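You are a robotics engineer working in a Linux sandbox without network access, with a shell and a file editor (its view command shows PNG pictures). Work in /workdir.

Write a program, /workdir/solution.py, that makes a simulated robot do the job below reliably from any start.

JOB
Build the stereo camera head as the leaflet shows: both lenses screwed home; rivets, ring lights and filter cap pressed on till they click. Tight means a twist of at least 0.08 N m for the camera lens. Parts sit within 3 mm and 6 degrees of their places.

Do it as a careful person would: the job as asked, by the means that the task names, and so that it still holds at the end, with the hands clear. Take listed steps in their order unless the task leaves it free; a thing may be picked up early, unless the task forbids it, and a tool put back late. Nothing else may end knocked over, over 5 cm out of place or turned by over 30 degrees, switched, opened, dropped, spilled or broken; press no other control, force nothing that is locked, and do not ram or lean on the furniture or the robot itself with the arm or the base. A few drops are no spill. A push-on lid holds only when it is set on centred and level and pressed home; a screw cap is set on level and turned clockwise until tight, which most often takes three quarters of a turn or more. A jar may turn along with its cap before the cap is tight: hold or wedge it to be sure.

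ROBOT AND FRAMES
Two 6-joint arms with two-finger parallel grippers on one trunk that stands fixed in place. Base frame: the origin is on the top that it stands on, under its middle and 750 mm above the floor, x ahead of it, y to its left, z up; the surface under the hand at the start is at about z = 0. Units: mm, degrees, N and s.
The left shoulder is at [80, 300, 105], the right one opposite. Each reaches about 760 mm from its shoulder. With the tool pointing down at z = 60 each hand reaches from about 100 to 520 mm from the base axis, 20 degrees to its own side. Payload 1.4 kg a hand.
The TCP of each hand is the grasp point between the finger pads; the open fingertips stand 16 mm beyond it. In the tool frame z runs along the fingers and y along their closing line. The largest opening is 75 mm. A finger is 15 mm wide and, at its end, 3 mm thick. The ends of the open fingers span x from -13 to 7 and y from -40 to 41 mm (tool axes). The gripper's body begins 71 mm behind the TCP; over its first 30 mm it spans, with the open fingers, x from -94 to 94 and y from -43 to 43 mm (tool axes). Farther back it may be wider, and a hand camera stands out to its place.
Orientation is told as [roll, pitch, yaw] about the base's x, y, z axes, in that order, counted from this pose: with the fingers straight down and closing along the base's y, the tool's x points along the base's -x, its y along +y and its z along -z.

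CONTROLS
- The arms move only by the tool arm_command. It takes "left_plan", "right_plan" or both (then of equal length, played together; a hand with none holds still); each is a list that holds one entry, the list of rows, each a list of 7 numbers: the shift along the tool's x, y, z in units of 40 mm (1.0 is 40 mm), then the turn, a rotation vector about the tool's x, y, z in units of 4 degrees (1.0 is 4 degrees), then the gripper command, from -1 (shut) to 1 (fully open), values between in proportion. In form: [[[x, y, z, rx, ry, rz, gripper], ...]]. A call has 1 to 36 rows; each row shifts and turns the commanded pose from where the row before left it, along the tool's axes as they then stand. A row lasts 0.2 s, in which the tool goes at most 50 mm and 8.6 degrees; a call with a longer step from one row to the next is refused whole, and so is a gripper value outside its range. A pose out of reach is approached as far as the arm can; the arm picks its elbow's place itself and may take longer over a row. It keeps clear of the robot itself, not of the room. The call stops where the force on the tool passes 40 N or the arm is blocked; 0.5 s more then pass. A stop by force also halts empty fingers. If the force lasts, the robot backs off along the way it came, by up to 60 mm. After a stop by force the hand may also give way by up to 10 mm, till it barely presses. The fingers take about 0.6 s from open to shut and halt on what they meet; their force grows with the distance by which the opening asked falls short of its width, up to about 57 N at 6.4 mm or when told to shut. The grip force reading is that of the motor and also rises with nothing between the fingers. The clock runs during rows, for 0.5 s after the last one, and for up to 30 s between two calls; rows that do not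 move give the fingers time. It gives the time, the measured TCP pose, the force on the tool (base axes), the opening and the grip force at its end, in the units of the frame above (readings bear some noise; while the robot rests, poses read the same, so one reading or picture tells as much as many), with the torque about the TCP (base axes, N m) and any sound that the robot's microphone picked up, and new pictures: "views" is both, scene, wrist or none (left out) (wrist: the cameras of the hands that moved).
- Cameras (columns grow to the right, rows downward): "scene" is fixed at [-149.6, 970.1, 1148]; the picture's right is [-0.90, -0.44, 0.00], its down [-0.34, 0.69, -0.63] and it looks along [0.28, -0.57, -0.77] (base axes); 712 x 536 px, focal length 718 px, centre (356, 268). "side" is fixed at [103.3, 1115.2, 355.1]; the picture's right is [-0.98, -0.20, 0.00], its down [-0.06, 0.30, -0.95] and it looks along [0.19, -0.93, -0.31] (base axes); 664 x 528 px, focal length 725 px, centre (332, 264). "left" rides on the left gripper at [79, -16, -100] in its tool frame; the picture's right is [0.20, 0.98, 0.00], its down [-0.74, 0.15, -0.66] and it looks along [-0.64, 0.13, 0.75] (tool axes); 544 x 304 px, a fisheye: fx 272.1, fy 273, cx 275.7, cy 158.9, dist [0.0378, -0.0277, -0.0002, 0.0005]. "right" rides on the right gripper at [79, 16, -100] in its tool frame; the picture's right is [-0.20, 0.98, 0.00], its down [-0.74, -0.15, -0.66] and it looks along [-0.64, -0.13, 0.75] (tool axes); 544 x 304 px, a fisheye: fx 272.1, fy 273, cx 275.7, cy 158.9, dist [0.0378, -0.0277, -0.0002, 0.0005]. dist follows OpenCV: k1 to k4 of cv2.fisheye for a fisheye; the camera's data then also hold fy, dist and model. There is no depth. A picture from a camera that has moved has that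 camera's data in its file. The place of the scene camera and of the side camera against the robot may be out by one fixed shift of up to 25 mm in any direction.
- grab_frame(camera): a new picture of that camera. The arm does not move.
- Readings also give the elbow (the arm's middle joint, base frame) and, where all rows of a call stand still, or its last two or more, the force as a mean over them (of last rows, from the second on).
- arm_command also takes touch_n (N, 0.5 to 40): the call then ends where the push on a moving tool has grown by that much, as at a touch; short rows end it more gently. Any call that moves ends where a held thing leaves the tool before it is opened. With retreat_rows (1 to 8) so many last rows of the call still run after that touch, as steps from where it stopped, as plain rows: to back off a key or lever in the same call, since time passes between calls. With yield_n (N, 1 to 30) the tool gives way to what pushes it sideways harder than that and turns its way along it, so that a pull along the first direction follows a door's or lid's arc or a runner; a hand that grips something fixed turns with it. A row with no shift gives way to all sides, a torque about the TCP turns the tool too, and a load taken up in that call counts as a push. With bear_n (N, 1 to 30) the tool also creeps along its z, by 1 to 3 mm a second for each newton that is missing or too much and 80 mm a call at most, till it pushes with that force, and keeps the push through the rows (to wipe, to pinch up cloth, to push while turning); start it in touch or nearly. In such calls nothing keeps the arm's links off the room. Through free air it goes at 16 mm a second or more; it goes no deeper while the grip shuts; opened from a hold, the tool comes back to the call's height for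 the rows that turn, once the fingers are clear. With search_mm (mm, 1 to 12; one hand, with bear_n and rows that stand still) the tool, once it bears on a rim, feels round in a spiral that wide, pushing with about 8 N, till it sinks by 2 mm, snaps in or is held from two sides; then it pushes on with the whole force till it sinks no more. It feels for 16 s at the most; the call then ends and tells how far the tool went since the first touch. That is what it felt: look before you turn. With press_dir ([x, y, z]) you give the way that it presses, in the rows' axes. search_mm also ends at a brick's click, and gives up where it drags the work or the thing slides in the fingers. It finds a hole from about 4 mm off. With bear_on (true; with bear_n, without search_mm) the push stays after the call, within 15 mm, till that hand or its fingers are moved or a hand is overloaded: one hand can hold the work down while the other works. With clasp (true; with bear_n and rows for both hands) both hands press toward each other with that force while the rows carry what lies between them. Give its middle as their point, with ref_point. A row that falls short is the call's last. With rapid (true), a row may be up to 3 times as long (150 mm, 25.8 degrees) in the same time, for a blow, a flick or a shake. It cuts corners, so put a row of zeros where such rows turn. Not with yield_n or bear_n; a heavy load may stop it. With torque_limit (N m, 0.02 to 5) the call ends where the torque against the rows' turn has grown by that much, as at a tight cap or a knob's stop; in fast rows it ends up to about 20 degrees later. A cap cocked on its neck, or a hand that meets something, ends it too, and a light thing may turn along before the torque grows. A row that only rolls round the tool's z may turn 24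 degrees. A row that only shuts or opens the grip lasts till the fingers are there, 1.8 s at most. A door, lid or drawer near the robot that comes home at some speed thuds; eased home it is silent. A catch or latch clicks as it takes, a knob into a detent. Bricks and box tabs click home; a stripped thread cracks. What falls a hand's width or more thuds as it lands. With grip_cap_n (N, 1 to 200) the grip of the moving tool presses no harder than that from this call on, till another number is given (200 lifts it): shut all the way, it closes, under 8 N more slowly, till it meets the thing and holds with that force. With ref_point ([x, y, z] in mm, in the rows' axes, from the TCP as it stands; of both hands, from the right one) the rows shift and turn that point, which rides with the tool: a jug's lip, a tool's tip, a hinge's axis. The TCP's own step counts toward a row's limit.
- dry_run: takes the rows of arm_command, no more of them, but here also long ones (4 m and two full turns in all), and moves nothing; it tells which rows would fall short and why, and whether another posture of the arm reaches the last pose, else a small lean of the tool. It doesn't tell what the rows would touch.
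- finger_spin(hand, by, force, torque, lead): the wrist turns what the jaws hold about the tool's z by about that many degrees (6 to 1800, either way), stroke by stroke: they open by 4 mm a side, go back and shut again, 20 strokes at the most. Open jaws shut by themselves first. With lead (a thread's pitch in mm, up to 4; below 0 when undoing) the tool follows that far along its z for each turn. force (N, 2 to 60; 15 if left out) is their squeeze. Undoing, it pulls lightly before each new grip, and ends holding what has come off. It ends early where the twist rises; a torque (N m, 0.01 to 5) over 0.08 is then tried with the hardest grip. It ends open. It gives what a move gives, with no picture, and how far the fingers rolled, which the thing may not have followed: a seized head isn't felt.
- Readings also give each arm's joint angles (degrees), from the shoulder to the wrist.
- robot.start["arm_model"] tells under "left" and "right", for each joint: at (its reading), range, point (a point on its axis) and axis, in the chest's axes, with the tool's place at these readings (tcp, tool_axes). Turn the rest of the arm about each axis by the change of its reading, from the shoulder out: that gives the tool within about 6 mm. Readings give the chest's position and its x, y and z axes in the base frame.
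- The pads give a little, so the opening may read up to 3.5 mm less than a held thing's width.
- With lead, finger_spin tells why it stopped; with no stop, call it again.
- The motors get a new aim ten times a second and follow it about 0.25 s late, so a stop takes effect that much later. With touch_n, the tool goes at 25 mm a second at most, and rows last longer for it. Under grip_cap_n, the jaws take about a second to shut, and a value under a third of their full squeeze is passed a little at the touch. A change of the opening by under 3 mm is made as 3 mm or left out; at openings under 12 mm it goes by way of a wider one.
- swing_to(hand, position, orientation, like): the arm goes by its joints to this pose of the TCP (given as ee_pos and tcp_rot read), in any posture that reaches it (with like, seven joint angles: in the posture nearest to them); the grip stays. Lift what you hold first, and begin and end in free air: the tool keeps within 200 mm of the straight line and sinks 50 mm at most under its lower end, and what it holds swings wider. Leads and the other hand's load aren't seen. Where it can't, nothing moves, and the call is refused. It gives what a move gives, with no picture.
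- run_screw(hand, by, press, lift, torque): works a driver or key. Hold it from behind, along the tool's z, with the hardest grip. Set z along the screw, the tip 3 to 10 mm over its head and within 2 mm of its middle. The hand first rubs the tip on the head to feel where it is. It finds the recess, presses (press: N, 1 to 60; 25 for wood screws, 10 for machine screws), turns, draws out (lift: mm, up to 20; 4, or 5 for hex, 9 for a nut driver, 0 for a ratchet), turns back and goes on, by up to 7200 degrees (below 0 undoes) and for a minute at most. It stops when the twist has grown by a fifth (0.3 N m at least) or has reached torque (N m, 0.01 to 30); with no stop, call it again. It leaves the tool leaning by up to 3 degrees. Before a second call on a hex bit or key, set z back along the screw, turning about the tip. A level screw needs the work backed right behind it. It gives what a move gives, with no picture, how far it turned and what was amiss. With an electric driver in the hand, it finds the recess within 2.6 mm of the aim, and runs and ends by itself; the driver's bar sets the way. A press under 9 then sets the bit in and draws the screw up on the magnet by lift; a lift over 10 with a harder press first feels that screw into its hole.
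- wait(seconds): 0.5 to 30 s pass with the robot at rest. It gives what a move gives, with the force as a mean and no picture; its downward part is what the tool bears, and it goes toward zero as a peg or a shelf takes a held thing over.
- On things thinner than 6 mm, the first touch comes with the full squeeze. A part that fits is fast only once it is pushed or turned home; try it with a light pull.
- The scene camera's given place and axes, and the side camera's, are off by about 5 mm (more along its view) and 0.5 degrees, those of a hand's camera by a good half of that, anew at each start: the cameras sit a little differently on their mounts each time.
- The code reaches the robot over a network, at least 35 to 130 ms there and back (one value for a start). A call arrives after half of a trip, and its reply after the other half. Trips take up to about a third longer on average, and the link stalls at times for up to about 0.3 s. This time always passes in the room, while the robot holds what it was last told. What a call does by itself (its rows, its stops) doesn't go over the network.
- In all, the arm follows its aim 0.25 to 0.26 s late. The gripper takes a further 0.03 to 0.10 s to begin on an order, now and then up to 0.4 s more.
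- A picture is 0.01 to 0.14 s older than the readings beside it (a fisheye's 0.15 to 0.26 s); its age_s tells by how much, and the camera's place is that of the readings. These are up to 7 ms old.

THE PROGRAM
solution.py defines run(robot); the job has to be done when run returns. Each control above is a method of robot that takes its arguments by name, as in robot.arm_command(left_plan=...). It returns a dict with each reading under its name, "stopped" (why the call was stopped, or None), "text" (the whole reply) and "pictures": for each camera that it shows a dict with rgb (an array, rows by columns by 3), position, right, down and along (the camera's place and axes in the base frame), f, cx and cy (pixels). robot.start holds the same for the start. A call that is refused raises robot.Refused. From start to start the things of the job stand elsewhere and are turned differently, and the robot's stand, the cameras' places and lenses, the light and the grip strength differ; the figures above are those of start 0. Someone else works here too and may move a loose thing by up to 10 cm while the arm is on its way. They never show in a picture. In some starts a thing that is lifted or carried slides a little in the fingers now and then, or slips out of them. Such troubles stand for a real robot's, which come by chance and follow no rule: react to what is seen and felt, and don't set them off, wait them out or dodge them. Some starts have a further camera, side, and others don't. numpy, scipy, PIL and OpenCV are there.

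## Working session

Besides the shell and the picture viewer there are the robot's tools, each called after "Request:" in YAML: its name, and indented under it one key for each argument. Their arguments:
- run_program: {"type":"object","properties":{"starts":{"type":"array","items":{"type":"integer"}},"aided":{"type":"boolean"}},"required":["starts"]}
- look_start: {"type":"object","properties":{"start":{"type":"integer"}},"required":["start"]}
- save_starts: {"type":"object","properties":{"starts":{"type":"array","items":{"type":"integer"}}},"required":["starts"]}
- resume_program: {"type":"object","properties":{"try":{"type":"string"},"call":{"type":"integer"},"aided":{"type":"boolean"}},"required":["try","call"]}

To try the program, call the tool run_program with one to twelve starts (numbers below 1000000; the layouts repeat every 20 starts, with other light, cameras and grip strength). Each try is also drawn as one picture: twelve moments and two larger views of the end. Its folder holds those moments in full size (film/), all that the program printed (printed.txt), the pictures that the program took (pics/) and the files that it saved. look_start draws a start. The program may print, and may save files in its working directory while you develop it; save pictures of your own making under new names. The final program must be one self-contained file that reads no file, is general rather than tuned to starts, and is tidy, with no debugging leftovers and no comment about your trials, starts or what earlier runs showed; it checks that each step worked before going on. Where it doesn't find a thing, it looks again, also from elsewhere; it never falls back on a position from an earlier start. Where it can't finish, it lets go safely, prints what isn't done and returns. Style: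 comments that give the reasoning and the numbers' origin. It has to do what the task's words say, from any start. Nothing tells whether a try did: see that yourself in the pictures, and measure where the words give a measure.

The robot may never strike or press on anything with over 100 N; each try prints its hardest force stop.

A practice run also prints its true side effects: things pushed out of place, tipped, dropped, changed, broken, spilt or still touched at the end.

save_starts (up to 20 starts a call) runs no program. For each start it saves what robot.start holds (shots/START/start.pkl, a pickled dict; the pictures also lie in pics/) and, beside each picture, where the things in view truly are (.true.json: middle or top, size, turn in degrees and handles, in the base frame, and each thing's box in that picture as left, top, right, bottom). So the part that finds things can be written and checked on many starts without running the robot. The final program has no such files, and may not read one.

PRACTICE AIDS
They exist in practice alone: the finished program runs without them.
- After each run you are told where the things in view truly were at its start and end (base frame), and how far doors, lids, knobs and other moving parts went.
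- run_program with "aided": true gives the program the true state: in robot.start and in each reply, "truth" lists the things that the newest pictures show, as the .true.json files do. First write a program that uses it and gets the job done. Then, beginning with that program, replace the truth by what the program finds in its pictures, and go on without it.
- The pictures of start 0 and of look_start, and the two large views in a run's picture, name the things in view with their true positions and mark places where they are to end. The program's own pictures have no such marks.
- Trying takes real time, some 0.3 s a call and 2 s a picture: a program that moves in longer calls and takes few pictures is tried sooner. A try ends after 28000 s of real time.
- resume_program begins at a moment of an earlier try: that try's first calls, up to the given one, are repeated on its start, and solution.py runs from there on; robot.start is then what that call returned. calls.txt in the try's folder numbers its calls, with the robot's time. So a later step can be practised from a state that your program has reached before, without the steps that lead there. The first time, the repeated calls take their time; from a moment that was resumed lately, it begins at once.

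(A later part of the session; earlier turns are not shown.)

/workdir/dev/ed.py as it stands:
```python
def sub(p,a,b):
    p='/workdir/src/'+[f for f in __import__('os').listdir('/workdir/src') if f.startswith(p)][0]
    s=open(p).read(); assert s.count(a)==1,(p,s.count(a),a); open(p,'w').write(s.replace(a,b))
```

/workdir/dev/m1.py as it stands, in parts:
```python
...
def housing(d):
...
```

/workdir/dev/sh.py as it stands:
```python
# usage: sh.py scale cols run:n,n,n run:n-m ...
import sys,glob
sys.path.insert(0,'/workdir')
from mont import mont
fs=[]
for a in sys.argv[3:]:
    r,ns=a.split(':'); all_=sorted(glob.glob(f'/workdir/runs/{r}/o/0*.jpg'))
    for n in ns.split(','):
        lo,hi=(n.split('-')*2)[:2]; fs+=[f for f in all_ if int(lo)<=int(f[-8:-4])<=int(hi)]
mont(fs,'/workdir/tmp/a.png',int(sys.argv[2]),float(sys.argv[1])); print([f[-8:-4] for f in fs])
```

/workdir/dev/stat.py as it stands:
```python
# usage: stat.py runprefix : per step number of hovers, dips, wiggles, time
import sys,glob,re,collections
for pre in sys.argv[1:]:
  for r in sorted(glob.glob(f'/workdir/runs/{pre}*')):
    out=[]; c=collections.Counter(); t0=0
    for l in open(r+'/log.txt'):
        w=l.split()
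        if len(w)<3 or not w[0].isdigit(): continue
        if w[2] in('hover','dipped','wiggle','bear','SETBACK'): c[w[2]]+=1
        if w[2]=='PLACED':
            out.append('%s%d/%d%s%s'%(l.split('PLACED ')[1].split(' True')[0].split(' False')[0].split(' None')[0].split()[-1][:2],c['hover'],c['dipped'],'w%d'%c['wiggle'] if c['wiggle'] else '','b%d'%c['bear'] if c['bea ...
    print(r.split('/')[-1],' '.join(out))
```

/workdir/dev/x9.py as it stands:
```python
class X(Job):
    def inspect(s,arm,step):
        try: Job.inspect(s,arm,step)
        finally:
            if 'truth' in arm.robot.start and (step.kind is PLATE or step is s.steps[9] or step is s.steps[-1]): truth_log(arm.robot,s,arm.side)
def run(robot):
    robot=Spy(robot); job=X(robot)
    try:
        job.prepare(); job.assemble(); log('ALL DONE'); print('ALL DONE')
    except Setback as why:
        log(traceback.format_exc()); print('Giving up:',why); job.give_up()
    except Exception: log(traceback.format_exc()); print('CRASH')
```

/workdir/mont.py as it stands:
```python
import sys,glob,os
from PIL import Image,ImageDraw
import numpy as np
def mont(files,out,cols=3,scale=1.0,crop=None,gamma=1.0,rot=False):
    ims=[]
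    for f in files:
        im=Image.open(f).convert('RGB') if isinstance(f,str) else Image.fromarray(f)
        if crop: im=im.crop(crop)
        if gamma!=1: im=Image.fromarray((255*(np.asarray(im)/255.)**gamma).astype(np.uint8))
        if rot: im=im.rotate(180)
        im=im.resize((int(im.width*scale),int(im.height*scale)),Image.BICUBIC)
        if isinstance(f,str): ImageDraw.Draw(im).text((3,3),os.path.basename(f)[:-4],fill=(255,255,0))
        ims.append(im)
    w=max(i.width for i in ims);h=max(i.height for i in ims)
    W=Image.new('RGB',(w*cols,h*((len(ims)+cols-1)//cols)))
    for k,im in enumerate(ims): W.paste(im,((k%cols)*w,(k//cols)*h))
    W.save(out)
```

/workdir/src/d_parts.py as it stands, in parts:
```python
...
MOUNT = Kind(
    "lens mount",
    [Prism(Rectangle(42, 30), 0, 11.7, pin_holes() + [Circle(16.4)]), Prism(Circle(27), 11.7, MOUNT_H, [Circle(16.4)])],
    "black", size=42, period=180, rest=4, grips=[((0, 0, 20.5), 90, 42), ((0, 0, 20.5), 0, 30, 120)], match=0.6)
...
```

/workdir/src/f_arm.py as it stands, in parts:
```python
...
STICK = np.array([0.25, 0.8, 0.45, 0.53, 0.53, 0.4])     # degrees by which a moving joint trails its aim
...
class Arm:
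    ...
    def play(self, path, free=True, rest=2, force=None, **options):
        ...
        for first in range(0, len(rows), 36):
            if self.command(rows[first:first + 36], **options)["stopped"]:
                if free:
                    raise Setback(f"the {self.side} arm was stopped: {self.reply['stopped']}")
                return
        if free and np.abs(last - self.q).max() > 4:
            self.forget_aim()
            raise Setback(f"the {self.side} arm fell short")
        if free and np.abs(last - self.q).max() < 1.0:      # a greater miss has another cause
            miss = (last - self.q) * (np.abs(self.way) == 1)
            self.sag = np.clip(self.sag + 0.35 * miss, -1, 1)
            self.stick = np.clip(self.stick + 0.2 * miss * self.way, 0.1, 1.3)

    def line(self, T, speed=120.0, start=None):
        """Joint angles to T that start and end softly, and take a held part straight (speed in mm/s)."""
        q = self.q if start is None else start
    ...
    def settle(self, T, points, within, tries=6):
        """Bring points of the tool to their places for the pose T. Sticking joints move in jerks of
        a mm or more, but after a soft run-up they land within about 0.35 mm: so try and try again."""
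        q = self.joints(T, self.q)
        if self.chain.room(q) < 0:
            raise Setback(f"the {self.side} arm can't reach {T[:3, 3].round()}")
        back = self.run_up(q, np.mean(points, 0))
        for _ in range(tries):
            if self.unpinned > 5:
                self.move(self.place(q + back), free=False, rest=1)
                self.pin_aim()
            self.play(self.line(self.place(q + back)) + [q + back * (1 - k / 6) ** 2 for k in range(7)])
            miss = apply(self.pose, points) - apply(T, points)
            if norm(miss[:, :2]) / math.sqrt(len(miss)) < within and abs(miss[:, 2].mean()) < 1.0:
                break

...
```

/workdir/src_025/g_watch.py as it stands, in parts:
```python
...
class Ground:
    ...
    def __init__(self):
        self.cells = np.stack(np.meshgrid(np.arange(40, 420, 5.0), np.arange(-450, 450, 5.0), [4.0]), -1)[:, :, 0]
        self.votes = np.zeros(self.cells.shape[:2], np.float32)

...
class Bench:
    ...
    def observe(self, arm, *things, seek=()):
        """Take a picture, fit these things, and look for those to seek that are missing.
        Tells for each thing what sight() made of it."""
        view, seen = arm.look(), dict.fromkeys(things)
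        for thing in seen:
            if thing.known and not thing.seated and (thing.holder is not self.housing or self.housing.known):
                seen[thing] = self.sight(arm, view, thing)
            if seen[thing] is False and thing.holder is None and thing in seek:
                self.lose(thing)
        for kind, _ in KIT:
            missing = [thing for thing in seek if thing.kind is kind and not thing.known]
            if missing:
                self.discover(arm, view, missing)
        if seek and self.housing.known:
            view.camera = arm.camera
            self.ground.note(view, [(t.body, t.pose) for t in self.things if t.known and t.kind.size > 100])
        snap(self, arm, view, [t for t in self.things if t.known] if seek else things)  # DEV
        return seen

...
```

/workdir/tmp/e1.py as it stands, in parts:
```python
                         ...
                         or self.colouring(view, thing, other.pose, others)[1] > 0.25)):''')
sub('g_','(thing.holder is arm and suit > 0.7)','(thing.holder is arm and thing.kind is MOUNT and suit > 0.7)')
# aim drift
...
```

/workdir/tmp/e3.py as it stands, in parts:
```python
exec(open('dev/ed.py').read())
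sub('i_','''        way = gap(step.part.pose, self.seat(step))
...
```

Request:
run_program:
  starts: [45,21]
  aided: true

```text
start 45: the program ran to its end; ended at 1854 s after 1201 calls; force stops 0; side effects: none; picture: runs/028_start45/film.png
truly, at the start (base frame, mm): camera housing middle [299.0, 218.0, 21.0], turned 42.0 degrees; dot projector middle [240.0, 645.0, 25.0], turned -92.0 degrees; face plate middle [375.0, 669.0, 28.0], turned 99.0 degrees; sensor board middle [301.0, 619.0, 18.0], turned -92.0 degrees; lens mount middle [237.0, 581.0, 17.0], turned -92.0 degrees; sensor board middle [297.0, 529.0, 18.0], turned -92.0 degrees; lens mount middle [234.0, 515.0, 17.0], turned -92.0 degrees; push rivet middle [273.0, -73.0, 21.0], turned -93.0 degrees; push rivet middle [270.0, -123.0, 21.0], turned -93.0 degrees; push rivet middle [267.0, -173.0, 21.0], turned -93.0 degrees; push rivet middle [264.0, -223.0, 21.0], turned -93.0 degrees; camera lens middle [354.0, -93.0, 22.0], turned -93.0 degrees; camera lens middle [350.0, -159.0, 22.0], turned -93.0 degrees; ring light middle [419.0, -109.0, 10.0], turned -93.0 degrees; ring light middle [414.0, -204.0, 10.0], turned -93.0 degrees; filter cap middle [347.0, -221.0, 12.0], turned -93.0 degrees
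truly, at the end (base frame, mm): camera housing middle [183.0, -9.0, 21.0], turned 72.0 degrees; dot projector middle [284.0, 427.0, 10.0], turned 149.0 degrees; face plate middle [375.0, 670.0, 28.0], turned 99.0 degrees; sensor board middle [167.0, -56.0, 28.0], turned 72.0 degrees; lens mount middle [167.0, -56.0, 42.0], turned 72.0 degrees; sensor board middle [197.0, 39.0, 28.0], turned -108.0 degrees; lens mount middle [198.0, 38.0, 42.0], turned -108.0 degrees; push rivet middle [273.0, -73.0, 21.0], turned -93.0 degrees; push rivet middle [270.0, -123.0, 21.0], turned -93.0 degrees; push rivet middle [267.0, -173.0, 21.0], turned -93.0 degrees; push rivet middle [264.0, -223.0, 21.0], turned -93.0 degrees; camera lens middle [354.0, -93.0, 22.0], turned -93.0 degrees; camera lens middle [350.0, -159.0, 22.0], turned -93.0 degrees; ring light middle [419.0, -109.0, 10.0], turned -93.0 degrees; ring light middle [414.0, -204.0, 10.0], turned -93.0 degrees; filter cap middle [347.0, -221.0, 12.0], turned -93.0 degrees
Giving up: no dot projector to be found
Not done: dot projector, face plate, rivet, rivet, rivet, rivet, lens, lens, filter cap, ring light, ring light

start 21: the program ran to its end; ended at 703 s after 426 calls; force stops 0; side effects: none; picture: runs/028_start21/film.png
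truly, at the start (base frame, mm): camera housing middle [278.0, 71.0, 21.0], turned 62.0 degrees; dot projector middle [186.0, 538.0, 25.0], turned -86.0 degrees; face plate middle [319.0, 447.0, 28.0], turned -91.0 degrees; sensor board middle [250.0, 520.0, 18.0], turned -86.0 degrees; lens mount middle [191.0, 474.0, 17.0], turned -86.0 degrees; sensor board middle [257.0, 430.0, 20.0], turned -86.0 degrees; lens mount middle [196.0, 408.0, 17.0], turned -86.0 degrees; push rivet middle [218.0, -145.0, 21.0], turned -90.0 degrees; push rivet middle [218.0, -195.0, 21.0], turned -90.0 degrees; push rivet middle [218.0, -245.0, 21.0], turned -90.0 degrees; push rivet middle [218.0, -295.0, 21.0], turned -90.0 degrees; camera lens middle [300.0, -160.0, 22.0], turned -90.0 degrees; camera lens middle [300.0, -226.0, 22.0], turned -90.0 degrees; ring light middle [366.0, -172.0, 10.0], turned -90.0 degrees; ring light middle [366.0, -268.0, 10.0], turned -90.0 degrees; filter cap middle [300.0, -288.0, 12.0], turned -90.0 degrees
truly, at the end (base frame, mm): camera housing middle [222.0, -26.0, 21.0], turned 2.0 degrees; dot projector middle [194.0, 75.0, 21.0], turned 121.0 degrees; face plate middle [224.0, 150.0, 10.0], turned 151.0 degrees; sensor board middle [272.0, -24.0, 28.0], turned -178.0 degrees; lens mount middle [272.0, -25.0, 42.0], turned -178.0 degrees; sensor board middle [173.0, -29.0, 28.0], turned -179.0 degrees; lens mount middle [173.0, -28.0, 42.0], turned -178.0 degrees; push rivet middle [218.0, -145.0, 21.0], turned -90.0 degrees; push rivet middle [218.0, -195.0, 21.0], turned -90.0 degrees; push rivet middle [218.0, -245.0, 21.0], turned -90.0 degrees; push rivet middle [218.0, -295.0, 21.0], turned -90.0 degrees; camera lens middle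 [300.0, -160.0, 22.0], turned -90.0 degrees; camera lens middle [300.0, -226.0, 22.0], turned -90.0 degrees; ring light middle [366.0, -172.0, 10.0], turned -90.0 degrees; ring light middle [366.0, -268.0, 10.0], turned -90.0 degrees; filter cap middle [300.0, -288.0, 12.0], turned -90.0 degrees
Giving up: the fingers don't get round the dot projector
Not done: dot projector, face plate, rivet, rivet, rivet, rivet, lens, lens, filter cap, ring light, ring light
```

```bash
cd /workdir; python dev/stat.py 028; for s in 45 21; do echo == $s; grep -E 'LEANT|SETBACK|LOST|gripped|in hand|PLACED|stopped|seat cost|Error|ALL DONE|at grasp' runs/028_start$s/log.txt | cut -c1-130; done
```

```text
028_start21 bo1/2 bo2/1 mo1/1 mo2/1
028_start45 bo3/3 bo1/1 mo2/1 mo2/2
== 45
  93   134 at grasp [-0.16 -0.31 -0.34 -0.   -0.05 -0.15]
  94   135 gripped 2.90 49.90
 108   154 LEANT grasp sensor board 12.00 8.41
 116   168 at grasp [-0.18  0.33  0.77 -0.17  0.39  0.06]
 117   170 gripped 42.80 50.10
 119   172 in hand [-1.5   1.35 12.7 ] 2.32
 119   172 seat cost 82.30 -20.88
 142   208 PLACED sensor board True [-0.14  0.12  0.27  0.05 -0.17 -0.33] 26.37
 142   208 LEANT grasp sensor board 12.00 9.81
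 150   222 at grasp [-1.03  1.55  0.44  0.15  0.02 -0.41]
 153   227 at grasp [-0.96 -0.45 -0.56  0.12  0.13 -0.16]
 154   228 gripped 34.80 49.90
 156   230 in hand [-0.84  0.96 13.32] 1.39
 156   230 seat cost 16.63 -108.56
 170   256 PLACED sensor board True [-0.66  0.4   0.27  0.09  0.65 -0.04] 26.37
 170   256 LEANT grasp lens mount 12.00 7.27
 178   270 at grasp [-1.48  0.18 -3.12 -0.31 -0.52  0.08]
 181   275 at grasp [-2.05  3.92 -2.31 -0.57 -0.34  0.04]
 186   283 at grasp [-2.69  1.22 -2.51 -0.21 -0.36  0.11]
 187   284 gripped 41.90 49.70
 189   286 in hand [-2.88 -0.11 23.96] 1.56
 195   298 SETBACK the lens mount has slid in the fingers
 196   300 LEANT grasp lens mount 12.00 12.00
 204   309 at grasp [-1.67 -1.52  1.42  0.33 -0.49 -0.01]
 206   312 at grasp [-0.48  0.16  1.12  0.24 -0.29  0.4 ]
 207   313 gripped 40.90 50.10
 209   315 in hand [-0.09  1.66 20.71] 1.41
 209   315 seat cost 22.65 -19.88
 227   345 PLACED lens mount True [-0.23 -0.26  0.33 -0.15  0.08 -0.51] 28.93
 227   345 LEANT grasp lens mount 12.00 10.38
 235   359 at grasp [-0.38 -0.16 -0.99 -0.07  0.02 -0.2 ]
 236   361 gripped 29.50 49.90
 238   363 in hand [-1.34  1.37 22.65] 1.79
 238   363 seat cost 16.50 -108.12
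 257   398 PLACED lens mount True [-0.52  0.31  0.47  0.16  0.33  0.24] 29.07
 257   398 LEANT grasp dot projector 12.00 10.90
 266   417 at grasp [ 0.32  1.51  1.46 -0.13 -0.02  0.03]
 269   422 at grasp [ 0.83  0.56  0.69  0.06 -0.08  0.02]
 270   424 gripped 19.20 50.10
 272   426 in hand [-2.89  0.85 27.78] 1.83
 272   426 seat cost 19.99 -110.36
 278   440 SETBACK the dot projector has slid in the fingers
 285   457 LOST dot projector [268.87 452.14   0.  ]
 507   797 SETBACK no dot projector to be found
 743  1158 SETBACK no dot projector to be found
 973  1504 SETBACK no dot projector to be found
1197  1848 SETBACK no dot projector to be found
== 21
  92   138 at grasp [ 0.41 -0.73 -0.02  0.15 -0.06 -0.08]
  93   139 gripped 2.90 53.70
 107   159 LEANT grasp face plate 12.00 6.12
 114   170 at grasp [ 0.26  0.15  0.76 -0.08 -0.13 -0.11]
 115   172 gripped 5.20 54.80
 125   188 LEANT grasp sensor board 12.00 8.58
 132   199 at grasp [ 0.22  1.39  0.91  0.37 -0.15 -0.5 ]
 135   204 at grasp [-0.34 -0.38 -0.6  -0.06  0.08  0.18]
 136   206 gripped 42.60 54.10
 138   208 in hand [-1.65  1.66 14.07] 3.53
 138   208 seat cost 15.96 -89.62
 153   233 PLACED sensor board True [ 0.28 -0.1   0.35 -0.09 -0.01 -0.43] 26.45
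 153   233 LEANT grasp sensor board 12.00 10.04
 161   246 at grasp [-1.04  0.4  -0.85 -0.36 -0.04  0.12]
 162   248 gripped 42.60 54.20
 164   250 in hand [-1.36  1.22 14.03] 1.95
 164   250 seat cost 8.70 -89.39
 181   279 PLACED sensor board True [-0.03 -0.43  0.38 -0.09  0.02 -1.01] 26.48
 181   279 LEANT grasp lens mount 12.00 7.97
 189   293 at grasp [-1.54  1.1  -1.99 -0.42 -0.39 -0.  ]
 192   299 at grasp [-0.77  0.89 -2.05 -0.33 -0.07  0.05]
 197   306 at grasp [-1.33  1.33 -1.8  -0.27 -0.16  0.02]
 198   308 gripped 41.60 54.00
 200   310 in hand [-2.54  1.38 23.2 ] 2.34
 200   310 seat cost 15.69 -89.22
 209   331 SETBACK the lens mount has slid in the fingers
 210   333 LEANT grasp lens mount 12.00 12.00
 218   342 at grasp [ 0.78  1.    1.12  0.08 -0.11 -0.2 ]
 221   348 at grasp [ 0.76 -0.47  0.85  0.02  0.2  -0.09]
 222   349 gripped 40.90 54.20
 224   351 in hand [-0.1   2.88 20.66] 0.71
 224   351 seat cost 15.59 -88.61
 238   375 PLACED lens mount True [ 0.11 -0.72  0.51 -0.18  0.11 -0.49] 29.11
 238   375 LEANT grasp lens mount 12.00 9.98
 244   385 SETBACK the left arm fell short
 255   401 at grasp [-0.01  0.47 -0.61  0.09 -0.09 -0.02]
 256   403 gripped 29.20 53.50
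 258   405 in hand [-0.67  0.04 20.04] 0.42
 258   405 seat cost 49.56 1.54
 274   432 PLACED lens mount True [ 0.53  0.49  0.42 -0.   -0.06 -0.  ] 29.02
 274   432 LEANT grasp dot projector 12.00 10.19
 282   446 at grasp [ 1.19  0.71  1.66 -0.09 -0.12  0.05]
 285   452 at grasp [0.41 0.29 0.87 0.25 0.2  0.02]
 286   454 gripped 19.30 53.70
 288   455 in hand [-0.5  -2.66 27.88] 3.75
 288   455 seat cost 12.46 -89.00
 386   634 SETBACK the dot projector won't go in
 393   647 SETBACK the dot projector has slid in the fingers
 394   648 LEANT grasp dot projector 12.00 12.00
 404   661 at grasp [ 6.15 -0.95  8.29  0.15  1.66 -0.29]
 404   661 SETBACK the fingers don't get round the dot projector
 413   677 at grasp [ 0.62  3.76  7.92 -1.58 -0.18 -0.31]
 413   677 SETBACK the fingers don't get round the dot projector
 422   693 at grasp [ 2.82  0.94  7.17 -0.04  1.6   0.2 ]
 422   693 SETBACK the fingers don't get round the dot projector
```

```bash
cd /workdir && awk '$1>=270 && $1<=292' runs/028_start45/log.txt | grep -v '  \. ' | cut -c1-140 | head -50; python dev/zo.py 2 4 190,50,350,210 028_start45:269-290
```

```text
 270   424 gripped 19.20 50.10
 272   426     dot projector share 0.60 n 52 tint 0.64 0.45 [-0.7   0.26  0.75 -0.18  2.66  1.29]
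 272   426 in hand [-2.89  0.85 27.78] 1.83
 272   426 seat cost 19.99 -110.36
 276   437     housing share 0.73 n 331 tint 0.89 0.89 [-0.24 -0.72  0.76 -0.01 -0.63 -0.11]
 276   437     dot projector share 0.51 n 53 tint 0.78 0.44 [ 0.17 -0.02 -0.04  0.2  -1.14  0.32]
 276   437 STATE over 4 wall 938.22 cpu 23.16
 278   440     housing share 0.73 n 315 tint 0.88 0.88 [ 1.29  0.32 -0.   -0.17 -0.01  0.36]
 278   440     dot projector share 0.40 n 51 tint 0.79 0.48 [0.14 0.22 0.07 0.37 0.03 0.08]
 278   440 SETBACK the dot projector has slid in the fingers
 285   457 LOST dot projector [268.87 452.14   0.  ]
 289   461     face plate share 0.60 n 266 tint 0.98 0.94 [ 1.07 -0.93 -2.   -0.29  0.07 -0.3 ]
 289   461     dot projector share 0.45 n 98 tint 0.62 0.96 [ 10.7    6.89   2.21  21.11 -17.53  -2.23]
 289   461     dot projector share 0.46 n 90 tint 0.50 0.96 [ 4.03 -5.62  4.29  1.93 -6.65  3.67]
 292   464     face plate share 0.59 n 338 tint 0.98 0.94 [-1.86  1.73 -0.55  0.09 -0.02  0.06]
 292   464     dot projector share 0.44 n 99 tint 0.65 0.96 [ 16.98   5.26 -18.56   2.78  -3.43   0.47]
 292   464     dot projector share 0.48 n 101 tint 0.16 0.19 [  2.72  -9.02  -6.72   4.73 -24.08  22.51]
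```

View /workdir/tmp/a.png

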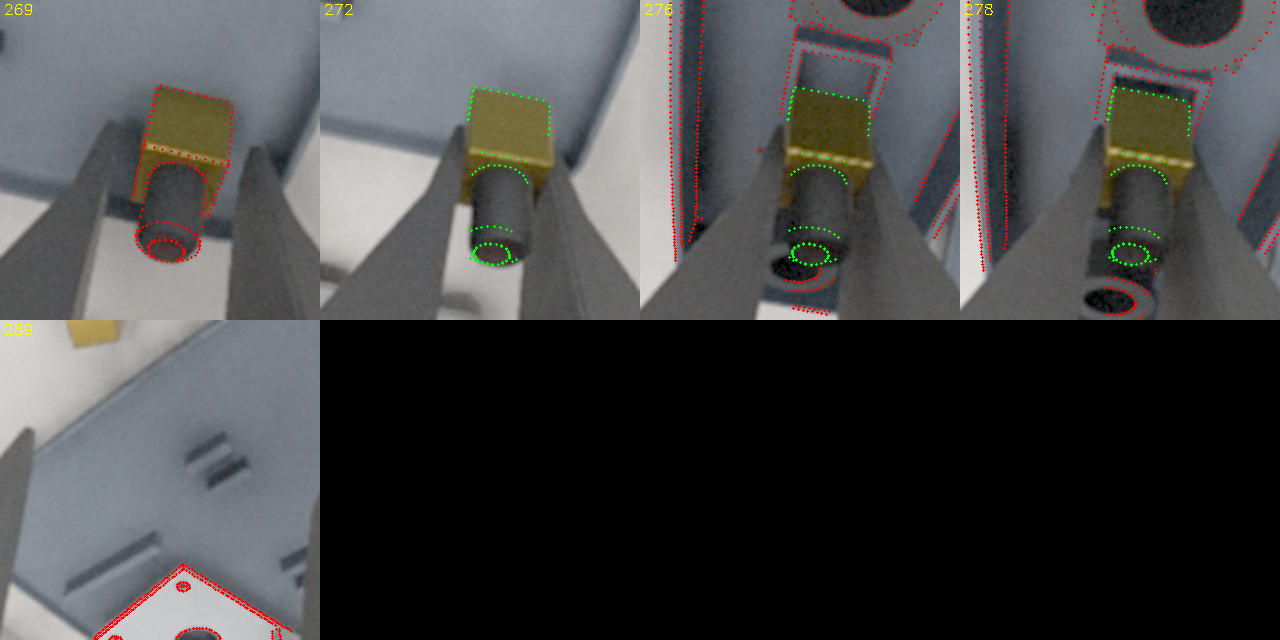

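```bash
cd /workdir && python dev/sh.py 0.75 2 028_start45:289,292 028_start21:292,386,397,404
```

```text
['0289', '0292', '0292', '0397', '0404']
```

View /workdir/tmp/a.png

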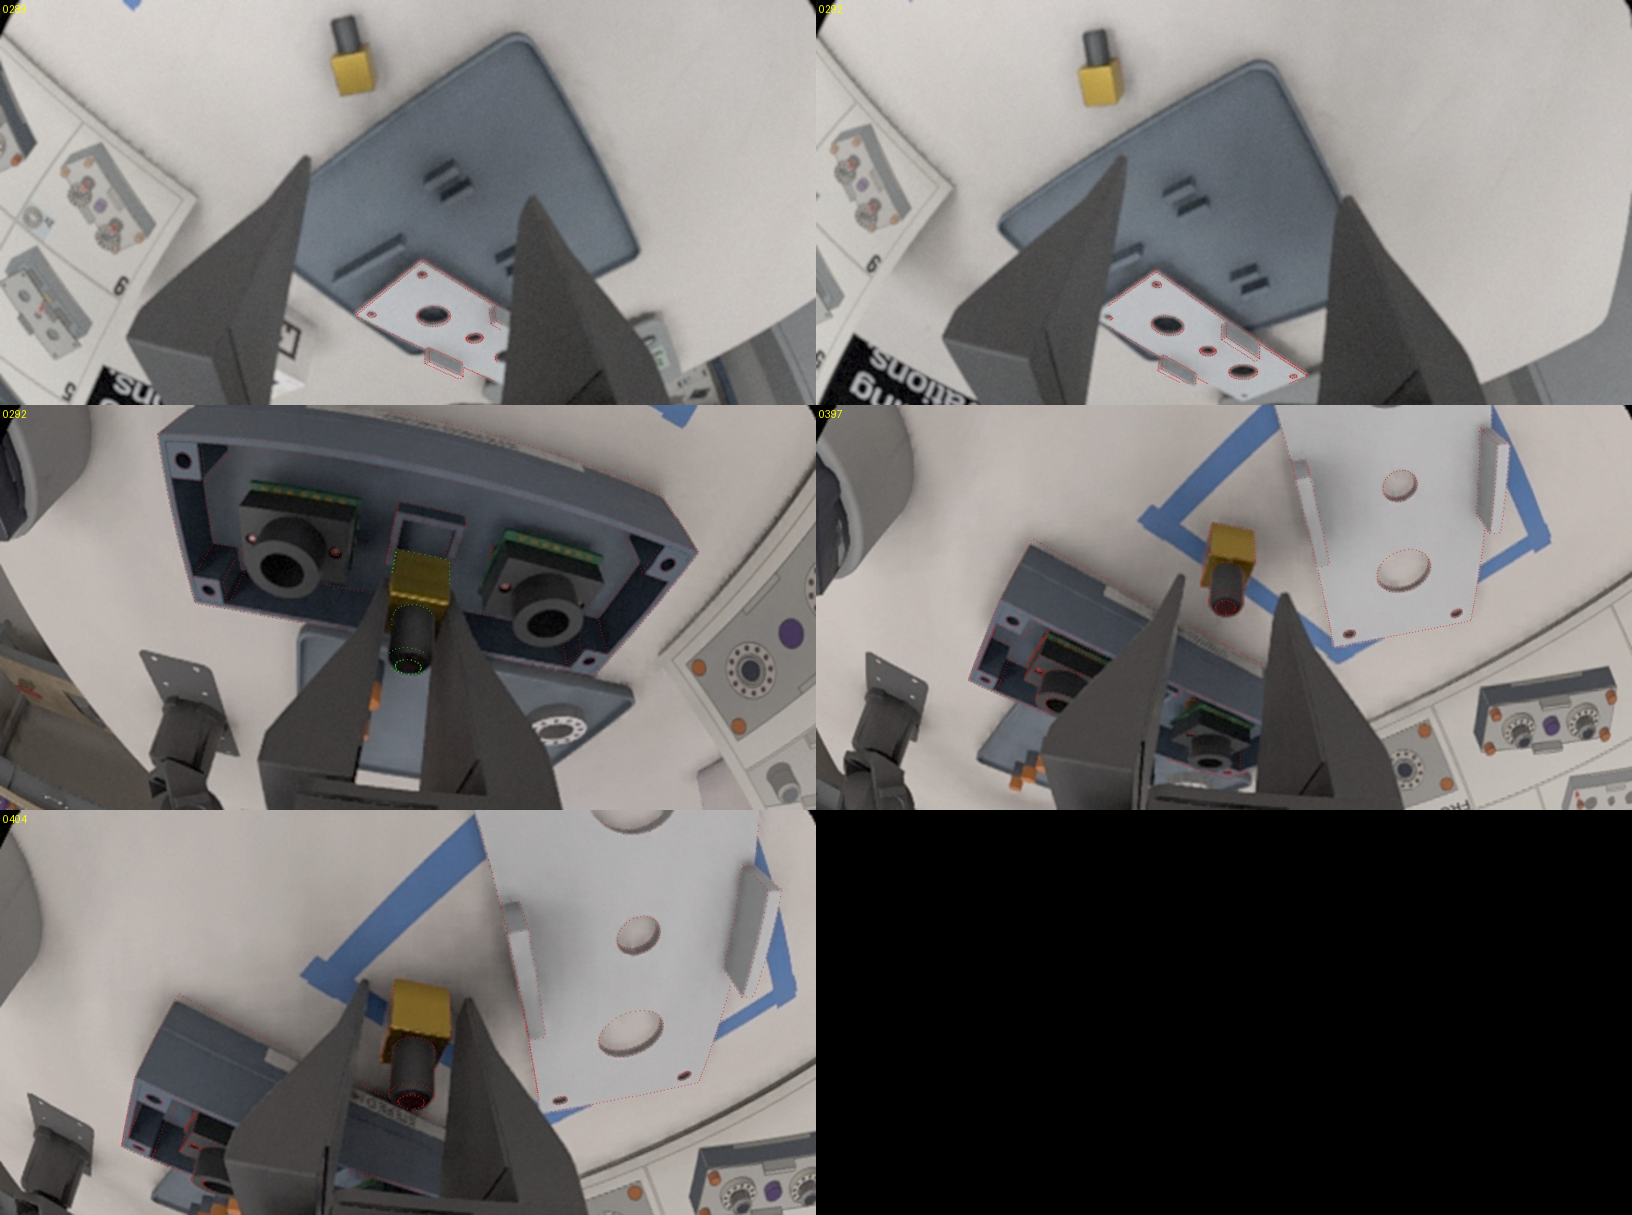

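```bash
cd /workdir && grep -v -E ' share |head pan' runs/028_start21/log.txt | awk '$1>=286 && $1<=425' | cut -c1-140 | awk 'NR<22 || NR>38'
```

```text
 286   454 gripped 19.30 53.70
 288   455 in hand [-0.5  -2.66 27.88] 3.75
 288   455 seat cost 12.46 -89.00
 292   466 STATE over 4 wall 962.76 cpu 25.74
 296   475 hover 0.79 [-0.57  0.12  1.31  0.32 -0.07  0.12]
 299   480 hover 0.12 [ 0.05 -0.36  1.46  0.23  0.23  0.34]
 300   483 dipped [ 0.07 -0.34  1.01  0.53  0.14  0.26] [0.26, 0.66, 0.75]
 301   484 dipped [-0.21 -0.26  0.61  0.72  0.35  0.13] [-0.04, 0.43, 3.59]
 305   489 hover 0.76 [ 0.81 -0.98  2.56 -0.25 -0.25 -0.11]
 307   492 hover 0.37 [-0.04 -0.7   2.29 -0.2   0.05  0.13]
 308   494 dipped [ 0.51 -0.57  1.12  0.39  0.17  0.01] [-0.86, 1.72, 0.94]
 309   496 dipped [ 0.1  -0.89  0.84  0.29  0.17  0.11] [0.48, -0.07, 5.1]
 315   505 hover 0.16 [ 0.57 -1.03  2.73  0.04 -0.07 -0.15]
 316   508 dipped [ 1.05 -0.83  1.47  0.54 -0.05 -0.24] [0.04, 1.03, 1.62]
 317   509 dipped [ 0.75 -0.92  1.27  0.54 -0.05 -0.24] [0.15, -0.48, 4.55]
 320   514 hover 1.85 [-1.45 -0.23  2.37 -0.09 -0.1  -0.27]
 326   524     stray 0.44 [-0.29  1.51  2.31 -2.59  0.5   0.88]
 326   524 hover 1.95 [ 1.06  1.5   4.68 -2.75  0.58  1.31]
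 330   533 hover 2.52 [-1.94 -0.88  3.91  0.39 -0.4  -0.28]
 331   535 dipped [-2.01 -1.04  3.52  0.49 -0.19 -0.11] [-0.45, 0.62, 4.32]
 332   537 dipped [-2.25 -1.28  3.61  0.68 -0.09 -0.22] [-0.17, 0.62, 5.69]
 393   647 SETBACK the dot projector has slid in the fingers
 394   648 LEANT grasp dot projector 12.00 12.00
 404   661 at grasp [ 6.15 -0.95  8.29  0.15  1.66 -0.29]
 404   661 SETBACK the fingers don't get round the dot projector
 405   663 grasp dot projector 44.51 0 29.20 0.87 [0]
 413   677 at grasp [ 0.62  3.76  7.92 -1.58 -0.18 -0.31]
 413   677 SETBACK the fingers don't get round the dot projector
 414   679 grasp dot projector 200.50 0 -60.83 0.74 [0]
 422   693 at grasp [ 2.82  0.94  7.17 -0.04  1.6   0.2 ]
 422   693 SETBACK the fingers don't get round the dot projector
 422   693 Traceback (most recent call last):
```

```bash
cd /workdir && awk '$1>=393 && $1<=425' runs/028_start21/log.txt | grep -v '  \. ' | cut -c1-140; sed -n 394,424p runs/028_start21/calls.txt | tr '\n' ';'; python dev/sh.py 0.75 2 028_start21:399,404,410,413,419,422; ls runs/028_start21/film
```

```text
 393   647 SETBACK the dot projector has slid in the fingers
 394   648 LEANT grasp dot projector 12.00 12.00
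 397   651     dot projector share 0.59 n 101 tint 0.60 0.96 [ 5.4  -9.65  1.45 -0.68  0.4  -0.24]
 397   651     housing share 0.66 n 547 tint 0.85 0.93 [-1.45  1.98 -2.07  0.51  0.13 -0.18]
 397   651     face plate share 0.78 n 223 tint 0.97 0.94 [-0.87 -0.12 -0.47 -0.25  0.25  0.02]
 399   653     dot projector share 0.52 n 101 tint 0.48 0.30 [ 0.18  0.71  1.37  0.23  0.76 -0.37]
 399   653     housing share 0.65 n 381 tint 0.83 0.92 [ 0.31  0.54 -0.45 -0.01  0.1   0.15]
 399   653     face plate share 0.75 n 266 tint 0.98 0.94 [ 0.02 -0.08 -0.6  -0.25  0.2  -0.02]
 401   655     dot projector share 0.57 n 101 tint 0.49 0.42 [-0.09  0.4   1.25  0.21  0.52 -0.21]
 401   655     housing share 0.67 n 435 tint 0.86 0.87 [-0.04  0.49  0.38 -0.    0.07  0.1 ]
 401   655     face plate share 0.79 n 224 tint 0.97 0.94 [-0.2  -0.08 -0.19 -0.15  0.15  0.01]
 404   661     dot projector share 0.48 n 98 tint 0.49 0.11 [-0.61  0.58  0.66  0.23  0.18 -0.23]
 404   661     housing share 0.65 n 257 tint 0.84 0.93 [-0.09  0.5  -0.12  0.11  0.04  0.03]
 404   661     face plate share 0.78 n 272 tint 0.97 0.94 [-0.2  -0.26 -0.38 -0.09  0.04  0.12]
 404   661 at grasp [ 6.15 -0.95  8.29  0.15  1.66 -0.29]
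 404   661 SETBACK the fingers don't get round the dot projector
 405   663 grasp dot projector 44.51 0 29.20 0.87 [0]
 408   669     dot projector share 0.68 n 99 tint 0.59 0.95 [ 0.58  0.48  0.03 -0.56 -0.04 -0.02]
 408   669     housing share 0.77 n 554 tint 0.85 0.94 [ 0.96 -0.36 -0.5  -0.36  0.4   0.24]
 408   669     face plate share 0.83 n 246 tint 0.97 0.96 [ 0.04 -0.25 -0.02 -0.03  0.16 -0.12]
 410   671     dot projector share 0.71 n 99 tint 0.61 0.81 [-0.21  0.5   0.08 -0.19 -0.07  0.39]
 410   671     housing share 0.77 n 576 tint 0.87 0.94 [ 0.25 -0.52  0.33 -0.25  0.15 -0.01]
 410   671     face plate share 0.83 n 223 tint 0.97 0.96 [-0.13 -0.03  0.28  0.01  0.12 -0.11]
 413   677     dot projector share 0.63 n 99 tint 0.63 0.75 [-0.14  0.23 -0.1  -0.18  0.13  0.01]
 413   677     housing share 0.74 n 506 tint 0.90 0.93 [ 0.39 -0.19 -0.14 -0.23  0.23 -0.03]
 413   677     face plate share 0.84 n 192 tint 0.96 0.95 [-0.03 -0.14  0.01 -0.01  0.04 -0.04]
 413   677 at grasp [ 0.62  3.76  7.92 -1.58 -0.18 -0.31]
 413   677 SETBACK the fingers don't get round the dot projector
 414   679 grasp dot projector 200.50 0 -60.83 0.74 [0]
 417   685     dot projector share 0.65 n 99 tint 0.56 0.96 [-1.68 -0.14 -0.13  0.09  0.63  0.67]
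 417   685     housing share 0.64 n 462 tint 0.85 0.94 [ 0.02 -1.   -0.26  0.28  0.02 -0.34]
 417   685     face plate share 0.73 n 267 tint 0.97 0.94 [ 0.82 -0.25  0.12  0.05  0.02 -0.16]
 419   687     dot projector share 0.72 n 99 tint 0.67 0.94 [-0.63  0.38 -0.84 -0.23  0.16  0.49]
 419   687     housing share 0.63 n 365 tint 0.79 0.93 [ 0.59 -0.44  0.7   0.17 -0.11  0.04]
 419   687     face plate share 0.76 n 265 tint 0.97 0.94 [ 0.68 -0.11  0.45  0.17  0.06 -0.1 ]
 422   693     dot projector share 0.62 n 99 tint 0.66 0.74 [ 0.04  0.48 -0.42 -0.31  0.25  0.31]
 422   693     housing share 0.67 n 239 tint 0.83 0.92 [ 1.14 -0.06  0.43  0.02  0.06  0.37]
 422   693     face plate share 0.75 n 257 tint 0.98 0.94 [ 0.74 -0.34  0.4   0.2   0.05 -0.18]
 422   693 at grasp [ 2.82  0.94  7.17 -0.04  1.6   0.2 ]
 422   693 SETBACK the fingers don't get round the dot projector
 422   693 Traceback (most recent call last):
394 648.2 s arm_command;395 650.5 s arm_command;396 651.3 s swing_to;397 651.4 s grab_frame;398 653.2 s arm_command;399 653.3 s grab_frame;400 654.9 s arm_command;401 655.0 s grab_frame;402 658.1 s arm_command;403 660.7 s arm_command;404 660.9 s grab_frame;405 663.1 s arm_command;406 668.4 s arm_command;407 669.2 s swing_to;408 669.3 s grab_frame;409 670.9 s arm_command;410 671.0 s grab_frame;411 674.0 s arm_command;412 676.7 s arm_command;413 676.8 s grab_frame;414 679.1 s arm_command;415 684.5 s arm_command;416 685.4 s swing_to;417 685.5 s grab_frame;418 687.1 s arm_command;419 687.2 s grab_frame;420 690.2 s arm_command;421 692.9 s arm_command;422 693.0 s grab_frame;423 695.2 s arm_command;424 696.4 s arm_command;['0399', '0404', '0410', '0413', '0419', '0422']
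00_0s.png
01_25s.png
02_66s.png
03_94s.png
04_124s.png
05_174s.png
06_218s.png
07_302s.png
08_381s.png
09_475s.png
10_653s.png
11_703s.png
```

View /workdir/tmp/a.png

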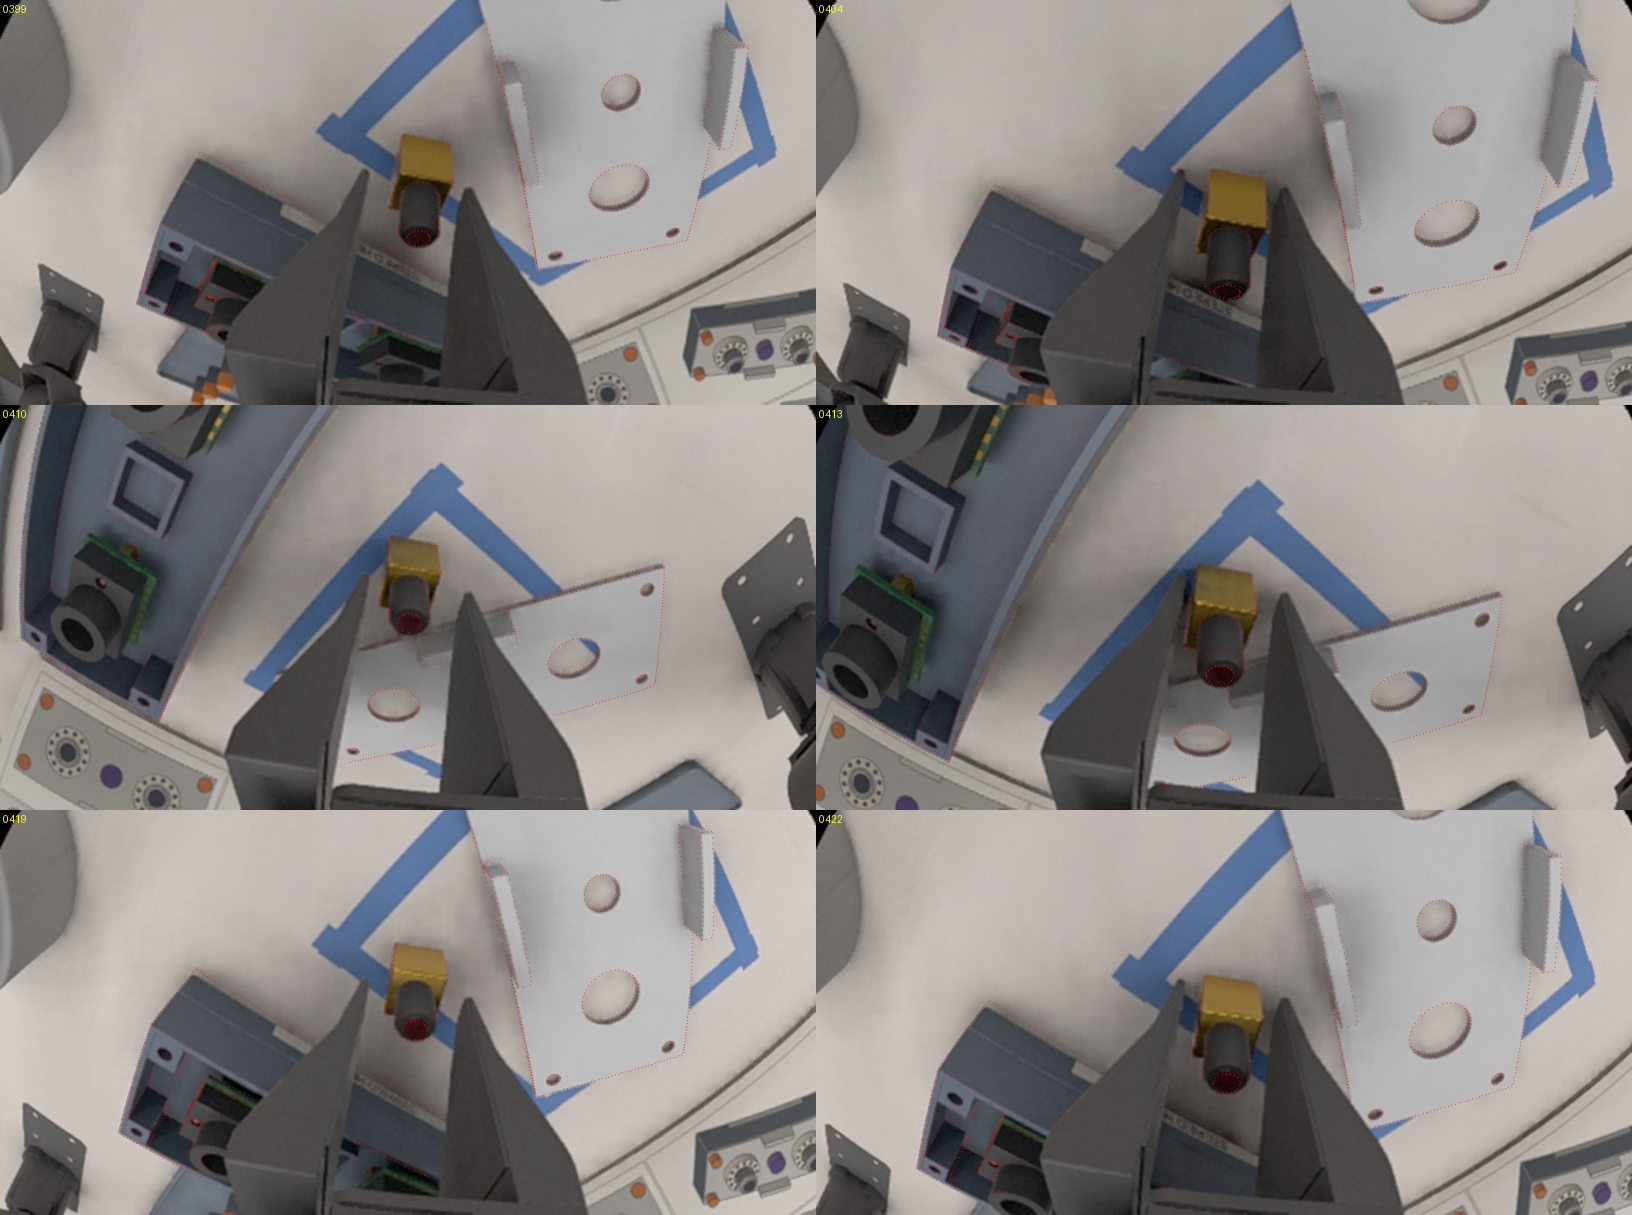

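```bash
cd /workdir && cat > dev/t11.py <<'E'
exec(open('/workdir/dev/common.py').read())
class U(pickle.Unpickler):
    def persistent_load(s,k): return None if k=='robot' else eval(k)
    def find_class(s,m,n):
        return globals()[n] if n in globals() and not m.startswith('numpy') else super().find_class(m,n)
A=[]
for run in sys.argv[1:]:
  for r in sorted(glob.glob(f'runs/{run}')):
    for f in sorted(glob.glob(r+'/o/state_*.pkl'),key=lambda f:int(f.split('_')[-1][:-4])):
        d,steps,S=U(open(f,'rb')).load()
        for a in d['arms']:
            if not a.parked:
                A.append(np.r_[a.sag,a.stick])
                if np.abs(a.sag).max()>0.6: print(f,a.side,a.sag,a.stick)
A=np.array(A); print(np.percentile(A,[2,16,50,84,98],axis=0))
E
python dev/t11.py '028_*' '025_*'
```

```text
runs/025_start43/o/state_452.pkl right [ 0.29  0.46 -0.87  0.43 -0.38  0.2 ] [0.1  0.76 0.7  0.61 0.38 0.56]
runs/025_start43/o/state_466.pkl right [-0.06  0.12 -0.61  0.17 -0.43 -0.06] [0.3  0.57 0.85 0.76 0.41 0.53]
runs/025_start43/o/state_490.pkl right [-0.07  0.1  -0.65  0.31 -0.35 -0.08] [0.3  0.55 0.83 0.69 0.37 0.51]
runs/025_start43/o/state_795.pkl right [-0.23 -0.15 -0.8   0.64 -0.23 -0.36] [0.55 0.68 0.14 0.25 0.41 0.35]
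runs/025_start44/o/state_286.pkl left [ 0.05  0.34  0.55 -0.65  0.6  -0.14] [0.17 1.19 0.77 0.82 0.28 0.53]
runs/025_start54/o/state_751.pkl right [-0.07 -0.62  0.67 -0.17  0.1  -0.02] [0.24 0.82 0.45 0.53 0.68 0.42]
[[-0.18 -0.38 -0.5  -0.29 -0.31 -0.22  0.15  0.44  0.27  0.32  0.29  0.24]
 [-0.08 -0.21 -0.26 -0.09 -0.15 -0.09  0.21  0.58  0.42  0.46  0.43  0.33]
 [-0.01 -0.1  -0.12  0.03 -0.03  0.02  0.27  0.72  0.53  0.56  0.55  0.43]
 [ 0.07  0.05  0.02  0.16  0.07  0.1   0.33  0.85  0.63  0.66  0.66  0.52]
 [ 0.25  0.32  0.24  0.32  0.22  0.23  0.45  0.98  0.77  0.82  0.73  0.58]]
```

```bash
cd /workdir && cat > tmp/e4.py <<'E'
exec(open('dev/ed.py').read())
sub('g_','(thing.holder is arm and thing.kind is MOUNT and suit > 0.7)','(thing.holder is arm and "black" in thing.kind.colours and suit > 0.65)')
sub('g_','np.arange(-450, 450, 5.0)','np.arange(-620, 620, 5.0)')
sub('g_','if seek and self.housing.known:','if self.housing.known and not arm.held:')
sub('f_','''        if free and np.abs(last - self.q).max() < 1.0:      # a greater miss has another cause
            miss = (last - self.q) * (np.abs(self.way) == 1)
            self.sag = np.clip(self.sag + 0.35 * miss, -1, 1)
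            self.stick = np.clip(self.stick + 0.2 * miss * self.way, 0.1, 1.3)
''','''        if free and np.abs(last - self.q).max() < 1.0:
            miss = (last - self.q) * (np.abs(self.way) == 1)
            self.sag = np.clip(0.95 * self.sag + 0.35 * miss, -0.5, 0.5)
            self.stick = np.clip(self.stick + 0.2 * miss * self.way, 0.5 * STICK, 1.6 * STICK)
        elif free:      # it has met something, or has learned wrongly from an earlier touch
            self.sag, self.stick = self.sag / 2, (self.stick + STICK) / 2
''')
sub('f_','if self.unpinned > 5:','if self.unpinned > 12:')
E
python tmp/e4.py; ./build.sh dev dev/x9.py; grep -n "MOUNT, 0\.\|colours" src/d_parts.py | head -3
```

```text
34:    """A sort of thing. colours: the first is its own, the others may show on it too.
36:    socket: how much of it then stands in a socket of the tray. match: how well the colours suit at best."""
38:    def __init__(self, name, prisms, colours, size, period, rest, grips, socket=0.0, match=0.9):
```

```bash
cd /workdir && sed -i 's/0.5 \* STICK, 1.6 \* STICK/0.5 * STICK, 1.75 * STICK/' src/f_arm.py && ./build.sh dev dev/x9.py
```

```text
(no output)
```

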